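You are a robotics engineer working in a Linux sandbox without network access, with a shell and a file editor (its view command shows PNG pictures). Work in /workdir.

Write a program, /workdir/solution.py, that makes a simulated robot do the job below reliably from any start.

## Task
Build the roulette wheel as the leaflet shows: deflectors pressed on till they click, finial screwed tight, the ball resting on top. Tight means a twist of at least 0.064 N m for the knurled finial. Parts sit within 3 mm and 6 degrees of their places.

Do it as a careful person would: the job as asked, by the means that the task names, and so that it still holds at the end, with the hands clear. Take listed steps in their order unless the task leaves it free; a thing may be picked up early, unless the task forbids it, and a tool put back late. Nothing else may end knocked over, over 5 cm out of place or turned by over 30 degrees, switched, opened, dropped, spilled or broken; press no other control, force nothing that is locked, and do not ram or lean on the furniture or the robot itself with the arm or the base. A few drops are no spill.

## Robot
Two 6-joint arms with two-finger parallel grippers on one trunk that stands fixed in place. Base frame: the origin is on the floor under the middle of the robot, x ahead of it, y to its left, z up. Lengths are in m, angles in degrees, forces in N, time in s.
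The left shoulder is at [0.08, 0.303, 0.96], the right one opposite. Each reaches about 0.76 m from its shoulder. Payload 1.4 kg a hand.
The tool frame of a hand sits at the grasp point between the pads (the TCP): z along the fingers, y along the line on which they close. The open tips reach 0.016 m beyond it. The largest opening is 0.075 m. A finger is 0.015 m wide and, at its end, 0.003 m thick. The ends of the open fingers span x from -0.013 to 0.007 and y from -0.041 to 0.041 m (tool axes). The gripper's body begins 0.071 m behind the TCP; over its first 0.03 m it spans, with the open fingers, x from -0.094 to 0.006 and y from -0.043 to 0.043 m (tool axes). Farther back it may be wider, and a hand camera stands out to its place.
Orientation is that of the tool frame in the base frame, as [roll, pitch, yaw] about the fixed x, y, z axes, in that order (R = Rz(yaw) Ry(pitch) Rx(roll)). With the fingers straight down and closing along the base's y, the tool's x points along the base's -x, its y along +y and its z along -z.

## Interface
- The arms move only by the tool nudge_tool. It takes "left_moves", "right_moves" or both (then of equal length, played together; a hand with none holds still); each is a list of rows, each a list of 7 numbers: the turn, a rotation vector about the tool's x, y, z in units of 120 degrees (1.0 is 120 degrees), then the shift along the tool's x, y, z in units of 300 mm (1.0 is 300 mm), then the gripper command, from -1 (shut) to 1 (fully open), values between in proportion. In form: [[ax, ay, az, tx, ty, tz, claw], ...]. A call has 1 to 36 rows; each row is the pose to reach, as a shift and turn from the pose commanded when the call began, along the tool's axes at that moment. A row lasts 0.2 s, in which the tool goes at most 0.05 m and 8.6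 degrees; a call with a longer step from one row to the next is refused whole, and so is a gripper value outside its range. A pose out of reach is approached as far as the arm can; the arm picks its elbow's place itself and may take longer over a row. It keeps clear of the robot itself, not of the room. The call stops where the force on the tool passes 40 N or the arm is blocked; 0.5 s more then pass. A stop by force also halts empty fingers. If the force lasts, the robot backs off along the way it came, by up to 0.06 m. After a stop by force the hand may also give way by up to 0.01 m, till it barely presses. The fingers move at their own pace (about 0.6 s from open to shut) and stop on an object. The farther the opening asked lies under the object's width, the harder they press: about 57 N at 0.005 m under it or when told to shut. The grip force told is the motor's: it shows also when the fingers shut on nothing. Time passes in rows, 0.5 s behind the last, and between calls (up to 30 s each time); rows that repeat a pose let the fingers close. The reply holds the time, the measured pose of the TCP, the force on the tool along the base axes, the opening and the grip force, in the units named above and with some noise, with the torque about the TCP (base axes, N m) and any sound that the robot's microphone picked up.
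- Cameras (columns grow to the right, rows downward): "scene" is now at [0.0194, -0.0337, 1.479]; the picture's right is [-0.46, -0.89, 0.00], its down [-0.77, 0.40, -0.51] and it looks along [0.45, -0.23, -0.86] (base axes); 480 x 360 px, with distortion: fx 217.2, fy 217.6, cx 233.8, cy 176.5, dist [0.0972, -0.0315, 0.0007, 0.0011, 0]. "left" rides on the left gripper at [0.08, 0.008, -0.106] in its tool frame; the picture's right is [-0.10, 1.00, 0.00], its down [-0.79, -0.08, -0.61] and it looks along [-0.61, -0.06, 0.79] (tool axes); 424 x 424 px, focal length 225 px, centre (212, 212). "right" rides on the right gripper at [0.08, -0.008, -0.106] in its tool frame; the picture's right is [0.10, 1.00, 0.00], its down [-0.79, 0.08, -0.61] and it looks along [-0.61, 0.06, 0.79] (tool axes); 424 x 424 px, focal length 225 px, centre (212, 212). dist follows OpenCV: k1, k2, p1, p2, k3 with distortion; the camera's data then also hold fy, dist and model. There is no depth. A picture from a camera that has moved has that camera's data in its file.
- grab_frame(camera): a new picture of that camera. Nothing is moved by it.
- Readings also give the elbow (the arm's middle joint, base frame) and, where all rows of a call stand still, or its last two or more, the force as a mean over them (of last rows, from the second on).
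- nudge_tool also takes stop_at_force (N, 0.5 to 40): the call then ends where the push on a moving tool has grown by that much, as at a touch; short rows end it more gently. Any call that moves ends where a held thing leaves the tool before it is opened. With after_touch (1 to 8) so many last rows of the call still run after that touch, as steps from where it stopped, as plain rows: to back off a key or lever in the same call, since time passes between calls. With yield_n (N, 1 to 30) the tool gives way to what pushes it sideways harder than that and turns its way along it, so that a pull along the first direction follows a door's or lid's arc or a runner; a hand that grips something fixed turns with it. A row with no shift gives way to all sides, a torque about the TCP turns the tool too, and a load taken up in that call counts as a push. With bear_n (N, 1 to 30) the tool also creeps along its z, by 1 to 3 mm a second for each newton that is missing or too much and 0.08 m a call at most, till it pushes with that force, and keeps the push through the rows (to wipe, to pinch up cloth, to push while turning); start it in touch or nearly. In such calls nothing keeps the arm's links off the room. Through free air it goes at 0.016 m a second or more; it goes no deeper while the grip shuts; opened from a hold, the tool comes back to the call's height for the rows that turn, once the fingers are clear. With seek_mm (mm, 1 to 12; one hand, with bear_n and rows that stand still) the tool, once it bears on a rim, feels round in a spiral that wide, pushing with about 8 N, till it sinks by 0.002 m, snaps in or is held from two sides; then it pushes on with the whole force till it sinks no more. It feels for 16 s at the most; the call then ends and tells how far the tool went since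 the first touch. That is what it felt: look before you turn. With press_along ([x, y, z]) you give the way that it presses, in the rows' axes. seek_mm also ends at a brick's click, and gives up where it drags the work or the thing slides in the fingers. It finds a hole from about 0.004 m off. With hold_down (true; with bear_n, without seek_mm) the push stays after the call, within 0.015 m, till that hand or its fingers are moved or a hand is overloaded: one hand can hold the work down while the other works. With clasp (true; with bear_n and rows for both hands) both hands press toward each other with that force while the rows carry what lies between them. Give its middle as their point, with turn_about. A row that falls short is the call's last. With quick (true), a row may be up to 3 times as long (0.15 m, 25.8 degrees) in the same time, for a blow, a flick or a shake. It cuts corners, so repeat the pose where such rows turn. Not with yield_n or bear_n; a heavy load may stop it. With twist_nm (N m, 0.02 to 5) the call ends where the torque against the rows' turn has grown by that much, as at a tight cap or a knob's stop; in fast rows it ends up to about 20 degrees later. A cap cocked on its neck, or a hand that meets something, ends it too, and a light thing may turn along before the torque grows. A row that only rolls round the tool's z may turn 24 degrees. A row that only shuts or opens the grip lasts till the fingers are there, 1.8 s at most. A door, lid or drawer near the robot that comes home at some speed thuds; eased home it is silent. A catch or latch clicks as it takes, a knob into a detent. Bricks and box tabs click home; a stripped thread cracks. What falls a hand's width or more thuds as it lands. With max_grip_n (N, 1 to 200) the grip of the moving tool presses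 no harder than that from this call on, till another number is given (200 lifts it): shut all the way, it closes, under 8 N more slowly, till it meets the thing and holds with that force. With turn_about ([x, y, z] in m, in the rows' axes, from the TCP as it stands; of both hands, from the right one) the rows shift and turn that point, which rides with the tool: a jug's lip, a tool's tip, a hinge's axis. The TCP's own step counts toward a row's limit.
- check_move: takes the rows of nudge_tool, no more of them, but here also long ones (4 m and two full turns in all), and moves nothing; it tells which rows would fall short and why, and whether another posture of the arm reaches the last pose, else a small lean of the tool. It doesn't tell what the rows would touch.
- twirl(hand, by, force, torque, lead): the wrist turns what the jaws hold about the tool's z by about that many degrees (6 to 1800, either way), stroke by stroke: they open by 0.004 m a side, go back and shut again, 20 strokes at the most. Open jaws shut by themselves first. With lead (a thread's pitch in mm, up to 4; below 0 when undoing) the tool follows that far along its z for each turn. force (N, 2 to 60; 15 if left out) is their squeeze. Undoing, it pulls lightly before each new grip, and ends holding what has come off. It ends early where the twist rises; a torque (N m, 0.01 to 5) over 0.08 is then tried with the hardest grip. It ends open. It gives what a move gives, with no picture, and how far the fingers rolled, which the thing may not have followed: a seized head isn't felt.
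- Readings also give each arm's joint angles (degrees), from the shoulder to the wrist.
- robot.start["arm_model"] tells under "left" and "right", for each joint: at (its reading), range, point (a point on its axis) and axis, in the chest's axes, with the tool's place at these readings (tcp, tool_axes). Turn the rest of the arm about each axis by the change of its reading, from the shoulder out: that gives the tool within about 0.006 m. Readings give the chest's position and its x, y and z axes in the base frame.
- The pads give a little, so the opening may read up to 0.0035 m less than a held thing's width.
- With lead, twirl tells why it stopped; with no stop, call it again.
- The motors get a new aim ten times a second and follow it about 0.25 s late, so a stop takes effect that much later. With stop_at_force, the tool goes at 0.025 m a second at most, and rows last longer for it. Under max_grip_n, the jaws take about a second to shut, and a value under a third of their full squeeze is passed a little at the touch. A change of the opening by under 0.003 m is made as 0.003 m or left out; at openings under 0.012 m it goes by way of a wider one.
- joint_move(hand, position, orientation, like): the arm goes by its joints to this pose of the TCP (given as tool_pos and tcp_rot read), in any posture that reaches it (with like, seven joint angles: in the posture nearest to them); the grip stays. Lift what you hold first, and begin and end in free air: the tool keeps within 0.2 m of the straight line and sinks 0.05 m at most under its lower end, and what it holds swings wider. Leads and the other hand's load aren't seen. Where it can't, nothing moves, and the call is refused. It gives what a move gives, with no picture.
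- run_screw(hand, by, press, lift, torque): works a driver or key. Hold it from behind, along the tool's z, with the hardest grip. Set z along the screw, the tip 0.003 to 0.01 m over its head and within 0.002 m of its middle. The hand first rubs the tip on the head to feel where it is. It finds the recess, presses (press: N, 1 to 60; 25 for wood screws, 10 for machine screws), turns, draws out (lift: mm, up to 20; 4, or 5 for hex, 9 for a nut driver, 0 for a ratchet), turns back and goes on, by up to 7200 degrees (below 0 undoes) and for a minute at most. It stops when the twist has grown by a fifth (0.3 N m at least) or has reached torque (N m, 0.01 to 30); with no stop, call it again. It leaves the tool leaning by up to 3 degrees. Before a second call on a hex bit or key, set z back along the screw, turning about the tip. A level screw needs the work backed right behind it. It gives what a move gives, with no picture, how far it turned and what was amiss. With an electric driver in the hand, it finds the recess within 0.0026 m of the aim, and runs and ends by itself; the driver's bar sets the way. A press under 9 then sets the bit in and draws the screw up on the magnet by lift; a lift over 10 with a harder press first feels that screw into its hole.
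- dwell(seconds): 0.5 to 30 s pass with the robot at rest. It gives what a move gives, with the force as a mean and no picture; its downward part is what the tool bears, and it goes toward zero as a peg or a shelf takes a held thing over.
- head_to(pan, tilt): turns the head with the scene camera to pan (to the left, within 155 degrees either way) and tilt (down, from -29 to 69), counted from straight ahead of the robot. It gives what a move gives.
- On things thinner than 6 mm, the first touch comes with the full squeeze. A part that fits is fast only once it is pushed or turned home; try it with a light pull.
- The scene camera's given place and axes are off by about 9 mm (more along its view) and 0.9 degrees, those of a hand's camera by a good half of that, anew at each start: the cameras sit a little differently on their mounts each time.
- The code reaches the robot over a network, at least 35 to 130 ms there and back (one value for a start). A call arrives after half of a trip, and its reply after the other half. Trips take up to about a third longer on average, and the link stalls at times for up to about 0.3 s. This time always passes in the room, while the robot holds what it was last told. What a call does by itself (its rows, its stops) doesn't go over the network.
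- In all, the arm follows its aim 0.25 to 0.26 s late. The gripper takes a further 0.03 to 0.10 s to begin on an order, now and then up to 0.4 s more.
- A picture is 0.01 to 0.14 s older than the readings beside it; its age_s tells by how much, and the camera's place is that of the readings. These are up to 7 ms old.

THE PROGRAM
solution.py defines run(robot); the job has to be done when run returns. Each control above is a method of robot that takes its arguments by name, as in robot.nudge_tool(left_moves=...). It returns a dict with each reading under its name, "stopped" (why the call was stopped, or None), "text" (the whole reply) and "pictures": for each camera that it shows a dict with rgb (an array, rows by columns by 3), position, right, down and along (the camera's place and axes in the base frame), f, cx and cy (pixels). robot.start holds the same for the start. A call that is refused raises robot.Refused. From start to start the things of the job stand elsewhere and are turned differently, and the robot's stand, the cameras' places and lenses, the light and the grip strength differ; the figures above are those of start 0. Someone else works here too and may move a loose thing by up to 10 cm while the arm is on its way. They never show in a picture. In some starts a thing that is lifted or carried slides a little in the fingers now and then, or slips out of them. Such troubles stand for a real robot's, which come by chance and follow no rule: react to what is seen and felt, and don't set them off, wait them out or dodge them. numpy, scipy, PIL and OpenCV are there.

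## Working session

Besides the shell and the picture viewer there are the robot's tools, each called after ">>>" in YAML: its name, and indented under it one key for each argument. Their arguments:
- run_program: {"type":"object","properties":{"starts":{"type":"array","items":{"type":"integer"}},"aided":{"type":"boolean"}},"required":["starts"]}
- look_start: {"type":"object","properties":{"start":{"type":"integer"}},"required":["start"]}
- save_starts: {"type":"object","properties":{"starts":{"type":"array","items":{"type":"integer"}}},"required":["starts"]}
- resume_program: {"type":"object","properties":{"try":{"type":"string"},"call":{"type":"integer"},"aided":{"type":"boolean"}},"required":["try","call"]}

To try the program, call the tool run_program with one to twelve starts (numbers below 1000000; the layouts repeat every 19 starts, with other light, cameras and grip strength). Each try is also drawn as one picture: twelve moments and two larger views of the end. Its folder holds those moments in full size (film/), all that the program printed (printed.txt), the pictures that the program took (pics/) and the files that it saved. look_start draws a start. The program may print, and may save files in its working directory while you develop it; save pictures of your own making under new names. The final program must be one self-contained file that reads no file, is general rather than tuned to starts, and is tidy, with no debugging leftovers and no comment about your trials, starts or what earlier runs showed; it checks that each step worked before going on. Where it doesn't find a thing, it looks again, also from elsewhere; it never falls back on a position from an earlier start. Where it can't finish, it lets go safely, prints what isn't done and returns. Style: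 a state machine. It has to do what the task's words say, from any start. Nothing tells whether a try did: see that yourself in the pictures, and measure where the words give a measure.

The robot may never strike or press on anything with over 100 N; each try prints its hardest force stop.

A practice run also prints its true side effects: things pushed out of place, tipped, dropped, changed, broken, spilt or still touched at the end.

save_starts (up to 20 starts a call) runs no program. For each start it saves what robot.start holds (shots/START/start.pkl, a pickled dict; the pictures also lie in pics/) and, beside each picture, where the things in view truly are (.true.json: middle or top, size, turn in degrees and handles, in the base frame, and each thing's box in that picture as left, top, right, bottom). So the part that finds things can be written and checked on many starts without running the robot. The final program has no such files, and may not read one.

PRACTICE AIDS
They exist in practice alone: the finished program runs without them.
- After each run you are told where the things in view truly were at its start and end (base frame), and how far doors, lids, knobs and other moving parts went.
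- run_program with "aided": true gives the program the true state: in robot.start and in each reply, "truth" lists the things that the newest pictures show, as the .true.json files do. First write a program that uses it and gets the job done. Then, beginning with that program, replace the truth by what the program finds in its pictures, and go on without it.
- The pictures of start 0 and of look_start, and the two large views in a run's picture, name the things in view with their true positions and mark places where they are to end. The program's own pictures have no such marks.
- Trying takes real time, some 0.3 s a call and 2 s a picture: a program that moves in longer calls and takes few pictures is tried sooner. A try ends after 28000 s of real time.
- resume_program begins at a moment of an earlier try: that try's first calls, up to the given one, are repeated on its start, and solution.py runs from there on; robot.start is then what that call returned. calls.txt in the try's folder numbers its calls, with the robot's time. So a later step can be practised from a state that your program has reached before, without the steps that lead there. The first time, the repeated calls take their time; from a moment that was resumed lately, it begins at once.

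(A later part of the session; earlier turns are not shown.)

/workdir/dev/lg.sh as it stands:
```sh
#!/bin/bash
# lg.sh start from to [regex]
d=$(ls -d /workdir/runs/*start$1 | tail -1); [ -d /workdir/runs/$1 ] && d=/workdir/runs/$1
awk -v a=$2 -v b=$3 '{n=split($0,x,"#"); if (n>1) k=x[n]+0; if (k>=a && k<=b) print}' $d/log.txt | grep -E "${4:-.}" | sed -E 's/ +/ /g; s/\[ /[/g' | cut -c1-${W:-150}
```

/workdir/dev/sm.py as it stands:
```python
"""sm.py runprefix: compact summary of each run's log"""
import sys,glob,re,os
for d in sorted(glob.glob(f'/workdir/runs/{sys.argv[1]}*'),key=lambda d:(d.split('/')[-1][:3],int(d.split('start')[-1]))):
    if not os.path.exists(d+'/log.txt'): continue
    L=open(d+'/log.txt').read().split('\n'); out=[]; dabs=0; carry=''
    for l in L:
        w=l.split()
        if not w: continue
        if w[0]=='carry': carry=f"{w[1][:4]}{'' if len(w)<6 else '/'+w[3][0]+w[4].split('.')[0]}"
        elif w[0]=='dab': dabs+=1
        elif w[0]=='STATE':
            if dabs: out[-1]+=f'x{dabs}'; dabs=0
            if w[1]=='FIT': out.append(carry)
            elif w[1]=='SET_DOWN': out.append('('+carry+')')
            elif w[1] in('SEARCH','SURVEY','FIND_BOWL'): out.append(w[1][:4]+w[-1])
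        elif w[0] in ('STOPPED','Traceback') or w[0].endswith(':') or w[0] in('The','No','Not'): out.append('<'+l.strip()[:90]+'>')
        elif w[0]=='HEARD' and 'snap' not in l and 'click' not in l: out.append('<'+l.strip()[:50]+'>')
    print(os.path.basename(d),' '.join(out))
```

>>> run_program:
  starts: [38,41,42,46,47,48]
  aided: true

```text
start 38: the program ran to its end; ended at 1230 s after 803 calls; force stops 0; side effects: none; picture: runs/046_start38/film.png
truly, at the start (base frame, m): roulette bowl middle [0.434, -0.383, 0.797], turned -90.0 degrees; white spacer middle [0.35, -0.636, 0.741], turned 166.0 degrees; ball bearing middle [0.315, -0.682, 0.74], turned -172.0 degrees; numbered wheel middle [0.505, -0.65, 0.752], turned -94.0 degrees; wooden cone middle [0.319, -0.162, 0.749], turned -94.0 degrees; brass turret middle [0.41, -0.05, 0.747], turned 104.0 degrees; cross handle middle [0.44, -0.15, 0.74], turned 177.0 degrees; red collar middle [0.562, -0.026, 0.738], turned -53.0 degrees; roulette ball middle [0.35, -0.57, 0.753], turned -119.0 degrees; knurled finial middle [0.581, -0.119, 0.747], turned -111.0 degrees; diamond deflector middle [0.468, -0.038, 0.74], turned 63.0 degrees; diamond deflector middle [0.504, 0.044, 0.74], turned 151.0 degrees; ball stand middle [0.35, -0.57, 0.741], turned -119.0 degrees; brown chip carrier middle [0.556, 0.67, 0.87], turned -60.0 degrees
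truly, at the end (base frame, m): roulette bowl middle [0.434, -0.383, 0.797], turned -90.0 degrees; numbered wheel middle [0.434, -0.383, 0.782], turned -91.0 degrees; wooden cone middle [0.433, -0.382, 0.789], turned -175.0 degrees; brass turret middle [0.434, -0.383, 0.816], turned 47.0 degrees; cross handle middle [0.434, -0.383, 0.834], turned -180.0 degrees; red collar middle [0.434, -0.383, 0.843], turned -90.0 degrees; roulette ball middle [0.434, -0.383, 0.878], turned -78.0 degrees; knurled finial middle [0.434, -0.383, 0.86], turned -141.0 degrees; diamond deflector middle [0.435, -0.487, 0.79], turned -89.0 degrees; diamond deflector middle [0.538, -0.382, 0.79], turned -92.0 degrees; diamond deflector middle [0.33, -0.384, 0.79], turned 90.0 degrees; diamond deflector middle [0.433, -0.279, 0.79], turned -89.0 degrees; ball stand middle [0.351, -0.569, 0.741], turned -118.0 degrees
left [] cpu 131

start 41: the program ran to its end; ended at 1266 s after 738 calls; force stops 0; side effects: none; picture: runs/046_start41/film.png
truly, at the start (base frame, m): roulette bowl middle [0.368, -0.317, 0.797], turned -92.0 degrees; white spacer middle [0.429, -0.496, 0.741], turned -48.0 degrees; ball bearing middle [0.265, -0.645, 0.74], turned 24.0 degrees; numbered wheel middle [0.429, -0.66, 0.752], turned -112.0 degrees; wooden cone middle [0.346, -0.102, 0.755], turned -86.0 degrees; brass turret middle [0.571, -0.101, 0.747], turned -62.0 degrees; cross handle middle [0.421, -0.065, 0.74], turned -60.0 degrees; red collar middle [0.575, -0.142, 0.738], turned 55.0 degrees; roulette ball middle [0.258, -0.502, 0.753], turned -112.0 degrees; knurled finial middle [0.258, -0.124, 0.747], turned 122.0 degrees; diamond deflector middle [0.44, 0.014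, 0.74], turned -98.0 degrees; diamond deflector middle [0.384, 0.105, 0.74], turned 0.0 degrees; diamond deflector middle [0.541, -0.01, 0.74], turned 96.0 degrees; ball stand middle [0.258, -0.502, 0.741], turned -112.0 degrees; brown chip carrier middle [0.506, 0.72, 0.87], turned -60.0 degrees; roulette leaflet middle [0.696, -0.4, 0.868], turned -93.0 degrees
truly, at the end (base frame, m): roulette bowl middle [0.367, -0.317, 0.797], turned -92.0 degrees; numbered wheel middle [0.368, -0.317, 0.782], turned -92.0 degrees; wooden cone middle [0.367, -0.317, 0.789], turned -159.0 degrees; brass turret middle [0.368, -0.317, 0.816], turned -159.0 degrees; cross handle middle [0.367, -0.317, 0.834], turned -92.0 degrees; knurled finial middle [0.367, -0.317, 0.86], turned 162.0 degrees; diamond deflector middle [0.364, -0.421, 0.79], turned 88.0 degrees; diamond deflector middle [0.471, -0.321, 0.79], turned -92.0 degrees; diamond deflector middle [0.264, -0.314, 0.79], turned 88.0 degrees; ball stand middle [0.258, -0.501, 0.741], turned -112.0 degrees
left [] cpu 168

start 42: the program ran to its end; ended at 1138 s after 704 calls; force stops 0; side effects: none; picture: runs/046_start42/film.png
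truly, at the start (base frame, m): roulette bowl middle [0.363, -0.339, 0.797], turned -93.0 degrees; white spacer middle [0.286, -0.638, 0.741], turned -160.0 degrees; ball bearing middle [0.267, -0.579, 0.74], turned -45.0 degrees; numbered wheel middle [0.463, -0.694, 0.752], turned -60.0 degrees; wooden cone middle [0.464, -0.06, 0.749], turned -73.0 degrees; brass turret middle [0.315, -0.086, 0.747], turned -178.0 degrees; cross handle middle [0.594, -0.045, 0.74], turned 119.0 degrees; red collar middle [0.44, 0.036, 0.738], turned -97.0 degrees; roulette ball middle [0.295, -0.522, 0.753], turned -90.0 degrees; knurled finial middle [0.497, -0.157, 0.747], turned -26.0 degrees; diamond deflector middle [0.39, 0.034, 0.74], turned -121.0 degrees; diamond deflector middle [0.365, -0.117, 0.74], turned -111.0 degrees; diamond deflector middle [0.353, 0.169, 0.74], turned 51.0 degrees; diamond deflector middle [0.406, 0.092, 0.74], turned 135.0 degrees; ball stand middle [0.295, -0.522, 0.741], turned -90.0 degrees; roulette leaflet middle [0.698, -0.339, 0.868], turned -84.0 degrees
truly, at the end (base frame, m): roulette bowl middle [0.363, -0.339, 0.797], turned -93.0 degrees; numbered wheel middle [0.363, -0.339, 0.782], turned -92.0 degrees; wooden cone middle [0.363, -0.339, 0.789], turned 154.0 degrees; brass turret middle [0.363, -0.338, 0.816], turned 89.0 degrees; cross handle middle [0.363, -0.338, 0.834], turned -2.0 degrees; red collar middle [0.363, -0.339, 0.843], turned 89.0 degrees; roulette ball middle [0.363, -0.339, 0.878], turned -134.0 degrees; knurled finial middle [0.363, -0.339, 0.86], turned -138.0 degrees; diamond deflector middle [0.368, -0.235, 0.79], turned -94.0 degrees; diamond deflector middle [0.358, -0.443, 0.79], turned 86.0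 degrees; diamond deflector middle [0.467, -0.343, 0.79], turned 85.0 degrees; ball stand middle [0.294, -0.522, 0.741], turned -91.0 degrees
left [] cpu 126

start 46: the program ran to its end; ended at 1264 s after 783 calls; force stops 0; side effects: none; picture: runs/046_start46/film.png
truly, at the start (base frame, m): roulette bowl middle [0.425, -0.33, 0.797], turned -90.0 degrees; white spacer middle [0.314, -0.624, 0.741], turned 161.0 degrees; ball bearing middle [0.322, -0.503, 0.74], turned 180.0 degrees; numbered wheel middle [0.526, -0.684, 0.752], turned -3.0 degrees; wooden cone middle [0.364, -0.064, 0.749], turned -120.0 degrees; brass turret middle [0.505, 0.145, 0.754], turned -130.0 degrees; cross handle middle [0.482, 0.141, 0.74], turned -163.0 degrees; red collar middle [0.551, -0.038, 0.738], turned 138.0 degrees; roulette ball middle [0.374, -0.513, 0.753], turned -61.0 degrees; knurled finial middle [0.464, -0.119, 0.747], turned -117.0 degrees; diamond deflector middle [0.548, -0.085, 0.74], turned -164.0 degrees; diamond deflector middle [0.507, 0.007, 0.74], turned -85.0 degrees; ball stand middle [0.374, -0.513, 0.741], turned -61.0 degrees
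truly, at the end (base frame, m): roulette bowl middle [0.425, -0.33, 0.797], turned -90.0 degrees; numbered wheel middle [0.425, -0.33, 0.782], turned -90.0 degrees; wooden cone middle [0.424, -0.33, 0.789], turned -171.0 degrees; brass turret middle [0.425, -0.33, 0.816], turned 128.0 degrees; cross handle middle [0.425, -0.33, 0.834], turned 90.0 degrees; knurled finial middle [0.425, -0.33, 0.86], turned -147.0 degrees; diamond deflector middle [0.425, -0.434, 0.79], turned 91.0 degrees; diamond deflector middle [0.321, -0.33, 0.79], turned 91.0 degrees; diamond deflector middle [0.425, -0.226, 0.79], turned -90.0 degrees; ball stand middle [0.374, -0.512, 0.741], turned -61.0 degrees
left [] cpu 164

start 47: the program ran to its end; ended at 1323 s after 799 calls; force stops 0; side effects: none; picture: runs/046_start47/film.png
truly, at the start (base frame, m): roulette bowl middle [0.446, -0.32, 0.797], turned -87.0 degrees; white spacer middle [0.433, -0.596, 0.741], turned 105.0 degrees; ball bearing middle [0.305, -0.555, 0.74], turned 125.0 degrees; numbered wheel middle [0.601, -0.649, 0.752], turned 105.0 degrees; wooden cone middle [0.438, -0.068, 0.756], turned 70.0 degrees; brass turret middle [0.601, -0.092, 0.747], turned 179.0 degrees; cross handle middle [0.502, -0.121, 0.74], turned -92.0 degrees; red collar middle [0.509, -0.027, 0.738], turned -147.0 degrees; roulette ball middle [0.386, -0.509, 0.753], turned -88.0 degrees; knurled finial middle [0.316, -0.062, 0.747], turned 155.0 degrees; diamond deflector middle [0.406, -0.123, 0.74], turned -66.0 degrees; diamond deflector middle [0.423, 0.034, 0.74], turned -105.0 degrees; ball stand middle [0.386, -0.509, 0.741], turned -88.0 degrees
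truly, at the end (base frame, m): roulette bowl middle [0.446, -0.32, 0.797], turned -87.0 degrees; numbered wheel middle [0.446, -0.32, 0.782], turned -87.0 degrees; wooden cone middle [0.445, -0.32, 0.789], turned 41.0 degrees; brass turret middle [0.446, -0.32, 0.816], turned 149.0 degrees; cross handle middle [0.445, -0.32, 0.834], turned -88.0 degrees; red collar middle [0.446, -0.32, 0.843], turned 73.0 degrees; knurled finial middle [0.446, -0.32, 0.86], turned 88.0 degrees; diamond deflector middle [0.55, -0.315, 0.79], turned -88.0 degrees; diamond deflector middle [0.342, -0.326, 0.79], turned 93.0 degrees; diamond deflector middle [0.451, -0.424, 0.79], turned 94.0 degrees; diamond deflector middle [0.44, -0.216, 0.79], turned -88.0 degrees
left ['ball'] cpu 167

start 48: the program ran to its end; ended at 1363 s after 756 calls; force stops 0; side effects: none; picture: runs/046_start48/film.png
truly, at the start (base frame, m): roulette bowl middle [0.513, -0.334, 0.797], turned -88.0 degrees; white spacer middle [0.351, -0.579, 0.741], turned -137.0 degrees; ball bearing middle [0.435, -0.591, 0.74], turned -79.0 degrees; numbered wheel middle [0.567, -0.615, 0.752], turned -84.0 degrees; wooden cone middle [0.367, -0.099, 0.749], turned 11.0 degrees; brass turret middle [0.449, 0.03, 0.753], turned 158.0 degrees; cross handle middle [0.616, -0.077, 0.74], turned 10.0 degrees; red collar middle [0.512, -0.059, 0.738], turned 36.0 degrees; roulette ball middle [0.369, -0.528, 0.753], turned -92.0 degrees; knurled finial middle [0.585, -0.003, 0.747], turned 161.0 degrees; diamond deflector middle [0.467, 0.142, 0.74], turned -23.0 degrees; diamond deflector middle [0.448, 0.049, 0.74], turned -21.0 degrees; ball stand middle [0.369, -0.528, 0.741],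 turned -92.0 degrees; price card middle [0.628, 0.675, 0.96], turned -62.0 degrees
truly, at the end (base frame, m): roulette bowl middle [0.513, -0.334, 0.797], turned -88.0 degrees; white spacer middle [0.513, -0.334, 0.749], turned -156.0 degrees; ball bearing middle [0.513, -0.334, 0.76], turned -12.0 degrees; numbered wheel middle [0.441, -0.577, 0.758], turned -88.0 degrees; wooden cone middle [0.367, -0.099, 0.749], turned 11.0 degrees; brass turret middle [0.466, -0.126, 0.747], turned -178.0 degrees; cross handle middle [0.616, -0.077, 0.74], turned 10.0 degrees; red collar middle [0.512, -0.059, 0.738], turned 36.0 degrees; roulette ball middle [0.365, -0.525, 0.753], turned -101.0 degrees; knurled finial middle [0.585, -0.003, 0.747], turned 161.0 degrees; diamond deflector middle [0.516, -0.438, 0.79], turned 91.0 degrees; diamond deflector middle [0.409, -0.337, 0.79], turned 92.0 degrees; ball stand middle [0.365, -0.525, 0.741], turned -91.0 degrees
left ['wheel', 'cone', 'turret', 'cross', 'collar', 'finial', 'ball'] cpu 194
```

```bash
cd /workdir && sed -i "s/elif w\[0\] in ('STOPPED','Traceback')/elif 'torque grew' in l: out[-1]+='!'\n        elif w[0]=='STOPPED': out.append('<'+l.split('):')[1].split(';')[0][:34]+l[l.rindex(' '):]+'>')\n        elif w[0] in ('Traceback',)/" dev/sm.py; python3 dev/sm.py 046
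```

```text
046_start38 FIND#4 SURV#14 defl/r9x1 defl/r17x2 (defl/l13) defl/r1x1 (defl/r41) defl/r1x2 spac/r5x1 bear/r5x1 whee/r21 <FIT: the wheel sticks on the spindle>x1 < the held thing left the tool 477> <PICK: the cone slipped out of the fingers> SEAR#478 cone/r1x4 turr/r1x1 cros/r1x1 coll/r25x1 fini/r21!!x1 ball/r5 <The wheel is built.>
046_start41 FIND#4 SURV#14 (cone/r5) SEAR#136 defl/r9x1 defl/r1x1 defl/r13x1 (defl/l33) defl/r1x1 spac/r1x1 bear/r1x1 whee/r13x1 cone/r1x1 turr/r21x1 <The cross is not where it seemed to be.> SEAR#503 cros/r1x1 coll/r-3x1 fini/r1!!!x1 ball/r1 <The wheel is built.>
046_start42 FIND#4 SURV#14 defl/r1x4 defl/r5x1 (defl/l1) defl/r1x1 defl/r21x2 spac/r1x1 bear/r1x1 whee/r25x1 cone/r1x1 turr/r1x1 cros/r29 < the held thing left the tool 483> <FIT: the right arm was stopped: stopped in row 12 (right hand): the held thing left the to> <RECOVER: the cross slipped out of the fingers> SEAR#484 cros/r1x1 coll/r1x1 fini/r1!!!x1 ball/r1 <The wheel is built.>
046_start46 FIND#4 SURV#14 (turr/l25) SEAR#106 defl/r17x1 defl/r-3x1 defl/r21x2 (defl/r13) defl/r1x1 spac/r5x1 bear/r5x1 (whee/r33) whee/r5x1 cone/r1x1 turr/r5x1 (cros/l1) cros/r5x1 coll/r21x1 fini/r1!!x2 ball/r5 <The wheel is built.>
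046_start47 FIND#4 SURV#14 SURV#79 defl/r5x1 defl/r9x2 defl/r1x1 (defl/l37) defl/r1x1 spac/r5x1 bear/r5x1 (whee/r41) whee/r5x1 cone/r1x1 turr/r25x1 cros/r5x1 coll/r1x1 fini/r1!!!x1 ball/r5 <FIT: something is in the way of the right hand> ball/r5 <FIT: something is in the way of the right hand> ball/r5 <FIT: something is in the way of the right hand> ball/r5 <FIT: something is in the way of the right hand> ball/r5 <FIT: something is in the way of the right hand> ball/r5 <FIT: something is in the way of the right hand> (ball/r5) <SET_DOWN: the ball did not get down to the table> (ball/r5) <SET_DOWN: the ball did not get down to the table> (ball/r5) <SET_DOWN: the ball did not get down to the table> <Not done: ball>
046_start48 FIND#4 SURV#14 (turr/r1) SEAR#140 defl/r9x1 defl/r1x1 (defl/l1) < the held thing left the tool 259> <PICK: the deflector slipped out of the fingers> SEAR#260 defl/r1x1 defl/r49x2 spac/r13x1 bear/r13 < the held thing left the tool 420> <FIT: the right arm was stopped: stopped in row 5 (right hand): the held thing left the too> <RECOVER: the bearing slipped out of the fingers> SEAR#421 bear/r9x1 <The wheel is not where it seemed to be.> SEAR#498 (whee/r41) <The wheel is not where it seemed to be.> SEAR#535 SEAR#541 SURV#541 SEAR#601 SURV#601 <The wheel is not where it seemed to be.> SEAR#672 SEAR#678 SURV#678 <The wheel is not where it seemed to be.> SEAR#749 SEAR#755 <Not done: wheel, cone, turret, cross, collar, finial, ball>
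```

```bash
cd /workdir; grep -n "carry ball" runs/046_start47/log.txt | head -3; awk '/carry ball/{f=1} f' runs/046_start47/log.txt | sed -E 's/ +/ /g' | cut -c1-110 | head -34
```

```text
742:carry ball 0.64 right 5.00 seat [0.   0.   0.13] #708
746:carry ball 0.64 right 5.00 seat [0.   0.   0.13] #712
766:carry ball 0.55 right 5.00 seat [0.   0.   0.13] #733
carry ball 0.64 right 5.00 seat [0. 0. 0.13] #708
STATE INSPECT 1 1208.50 cpu 153 #708
see ball 1.50 26 26.68 [-7.46 3.46 4.66 -0.03 -0.6 -0.08] #712
STATE CHOOSE 1 1216.10 cpu 153 #712
carry ball 0.64 right 5.00 seat [0. 0. 0.13] #712
STATE PICK 1 1216.10 cpu 154 #712
see ball 1.49 26 4.84 [-4.79 2.25 5.4 -0.08 -0.32 -0.02] #715
settled [-2.62 1.08 0.45 0.12 0.48 0.2 ] #716
see ball 1.49 29 3.67 [-3.31 1.9 3.91 -0.42 -0.19 0.03] #717
settled [-0.25 -0.32 -0.18 -0.17 -0.21 -0.04] #718
see ball 1.44 32 3.43 [-2.95 1.1 2.72 0.06 -0.45 -0.03] #719
settled [-0.61 0.24 -0.75 0.1 0.2 -0.06] #720
see ball 1.46 32 2.28 [-2.34 1.04 2.62 -0.19 -0.45 -0. ] #721
gripped 14.60 57.80 [ 1.68 -0.16 -0.48 0.27 0.02 -0.09] #722
STATE FIT 1 1226.70 cpu 155 #723
held 0.95 14 [-0.43 0.03 -0.18 -0. -0. 0. ] #727
see bowl 1.30 146 0.85 [ 1.17 0.1 0.33 -0.06 -0.17 0.02] #727
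aligned 12.00 [-0.17 0.47 -1.15 0.02 0.16 -0.09] #729
held 1.02 14 [-0.16 0.11 -0.12 0.01 -0. -0.01] #730
see bowl 1.33 142 1.07 [ 0.4 0.45 0.2 -0.03 -0.08 0.04] #730
blocked 3.86 [-0.3 -0.6 4.5] #732
FIT: something is in the way of the right hand
STATE RECOVER 1 1235.30 cpu 156 #732
STATE CHOOSE 1 1237.10 cpu 156 #733
carry ball 0.55 right 5.00 seat [0. 0. 0.13] #733
STATE FIT 1 1237.10 cpu 156 #733
held 1.03 15 [-0.3 0.05 -0.14 0. -0. -0. ] #735
see bowl 1.28 147 2.21 [-0.78 0.07 -0.74 -0.02 0.1 -0.14] #735
aligned 12.00 [-0.42 0.07 -0.64 -0.01 -0.3 -0.09] #736
held 1.04 14 [-0.07 0.08 -0.08 0.01 -0. -0.01] #737
see bowl 1.33 141 1.23 [ 0.58 -0.04 0.27 -0.08 -0.14 0.01] #737
blocked 4.01 [-1.8 0.6 4.2] #739
FIT: something is in the way of the right hand
STATE RECOVER 1 1242.20 cpu 157 #739
```

```bash
cd /workdir && W=110 dev/lg.sh 48 484 545 'carry|wheel|gripped|held|down|DOWN|PICK' | head -50
```

```text
carry wheel 2.60 right 33.00 table [0.49 -0.57 0.73] #491
see wheel 0.01 294 5.28 [-2.96 -1.19 -2.79 0.11 0.13 -0.12] #494
see wheel 0.00 299 0.55 [0.51 -0.46 -0.75 0.01 0.05 -0.02] #496
see wheel -0.00 301 5.55 [-3.15 -1.42 -0.36 -0.05 0.57 -0.09] #498
The wheel is not where it seemed to be.
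see wheel 0.72 276 3.81 [-0.07 0.23 2.69 -0.56 -0.18 -0. ] #500
try wheel [0.55 -0.71 0.75] 0.04 [] #504
see wheel 0.84 299 3.30 [-0.09 0.08 -1.84 -0.16 -0.19 -0. ] #506
found wheel [0.55 -0.71 0.75] 0.05 #506
carry wheel 2.91 right 41.00 table [0.47 -0.57 0.73] #506
see wheel 0.84 301 1.12 [0.49 -0.07 -0.11 -0.19 -0.21 0.01] #508
carry wheel 2.90 right 41.00 table [0.44 -0.57 0.73] #508
STATE PICK 7 867.90 cpu 149 #508
see wheel 0.90 258 6.79 [-1.43 0.37 0.2 -0.27 -0.26 -0.03] #511
see wheel 0.75 292 2.56 [0.67 -0.03 -0.26 -0.14 -0.18 0.02] #513
see wheel 0.78 301 4.75 [1.05 0.14 0.23 0.06 0.17 0.05] #515
see wheel 0.77 298 3.31 [0.09 -0.38 0.43 0.12 0.12 -0.02] #518
gripped 23.20 56.70 [-0.33 0.29 -0.39 0.02 -0.01 0.01] #519
STATE SET_DOWN 7 886.20 cpu 150 #520
held 0.78 252 [0.06 -0.01 0.06 0. 0.06 -0.05] #521
down [4.35 -3.6 6.38 -1.13 -1.32 -0.1 ] [-2.3 0.1 0.5] #526
carry wheel 0.79 right 13.00 seat [0. 0. 0.03] #529
see wheel 0.84 280 53.98 [-3.36 1.85 3.96 0.99 1.48 0. ] #531
see wheel 0.83 277 38.96 [-2.97 2.76 3.44 0.75 1.18 -0.15] #533
see wheel 0.83 281 41.36 [-3.11 2.7 3.27 0.8 1.4 -0.02] #535
The wheel is not where it seemed to be.
```

```bash
cd /workdir && ls && wc -l src/*.py && ls dev tries 2>/dev/null | head -80
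```

```text
__pycache__
dev
layouts.txt
mk.sh
pics
runs
shots
solution.py
src
start0
   209 src/a_math.py
     4 src/a_trace.py
   154 src/b_shapes.py
   205 src/c_models.py
   349 src/d_vision.py
   287 src/e_arm.py
   348 src/f_bench.py
   273 src/h_handling.py
   260 src/k_fitting.py
   157 src/z_machine.py
  2246 total
dev:
aid.py
ba.py
bak
bowl_fit.pkl
bowlba.py
close.pkl
cq.py
data.py
dbg.py
det.py
det.sh
ds.py
e1.py
e2.py
e3.py
e4.py
e5.py
e6.py
edges.py
eng.py
env.py
errfit.py
g.sh
grip_fit.pkl
grip_obs.pkl
gripba.py
gripba2.py
hd.py
kin.py
lg.sh
lib0.py
mkset.py
mv.py
names.py
only_defl.py
only_survey.py
ov.py
p.py
prof.py
rec.py
replay.py
rp.py
rq.py
sets
sight.pkl
slam.py
sm.py
sv.py
t1.py
t10.py
t11.py
t12.py
t13.py
t2.py
t20.py
t21.py
t22.py
t23.py
t24.py
t25.py
t26.py
t27.py
t28.py
t29.py
t3.py
t30.py
t31.py
t32.py
t33.py
t34.py
t35.py
t36.py
t37.py
t38.py
t39.py
t4.py
t40.py
t41.py
t42.py
```

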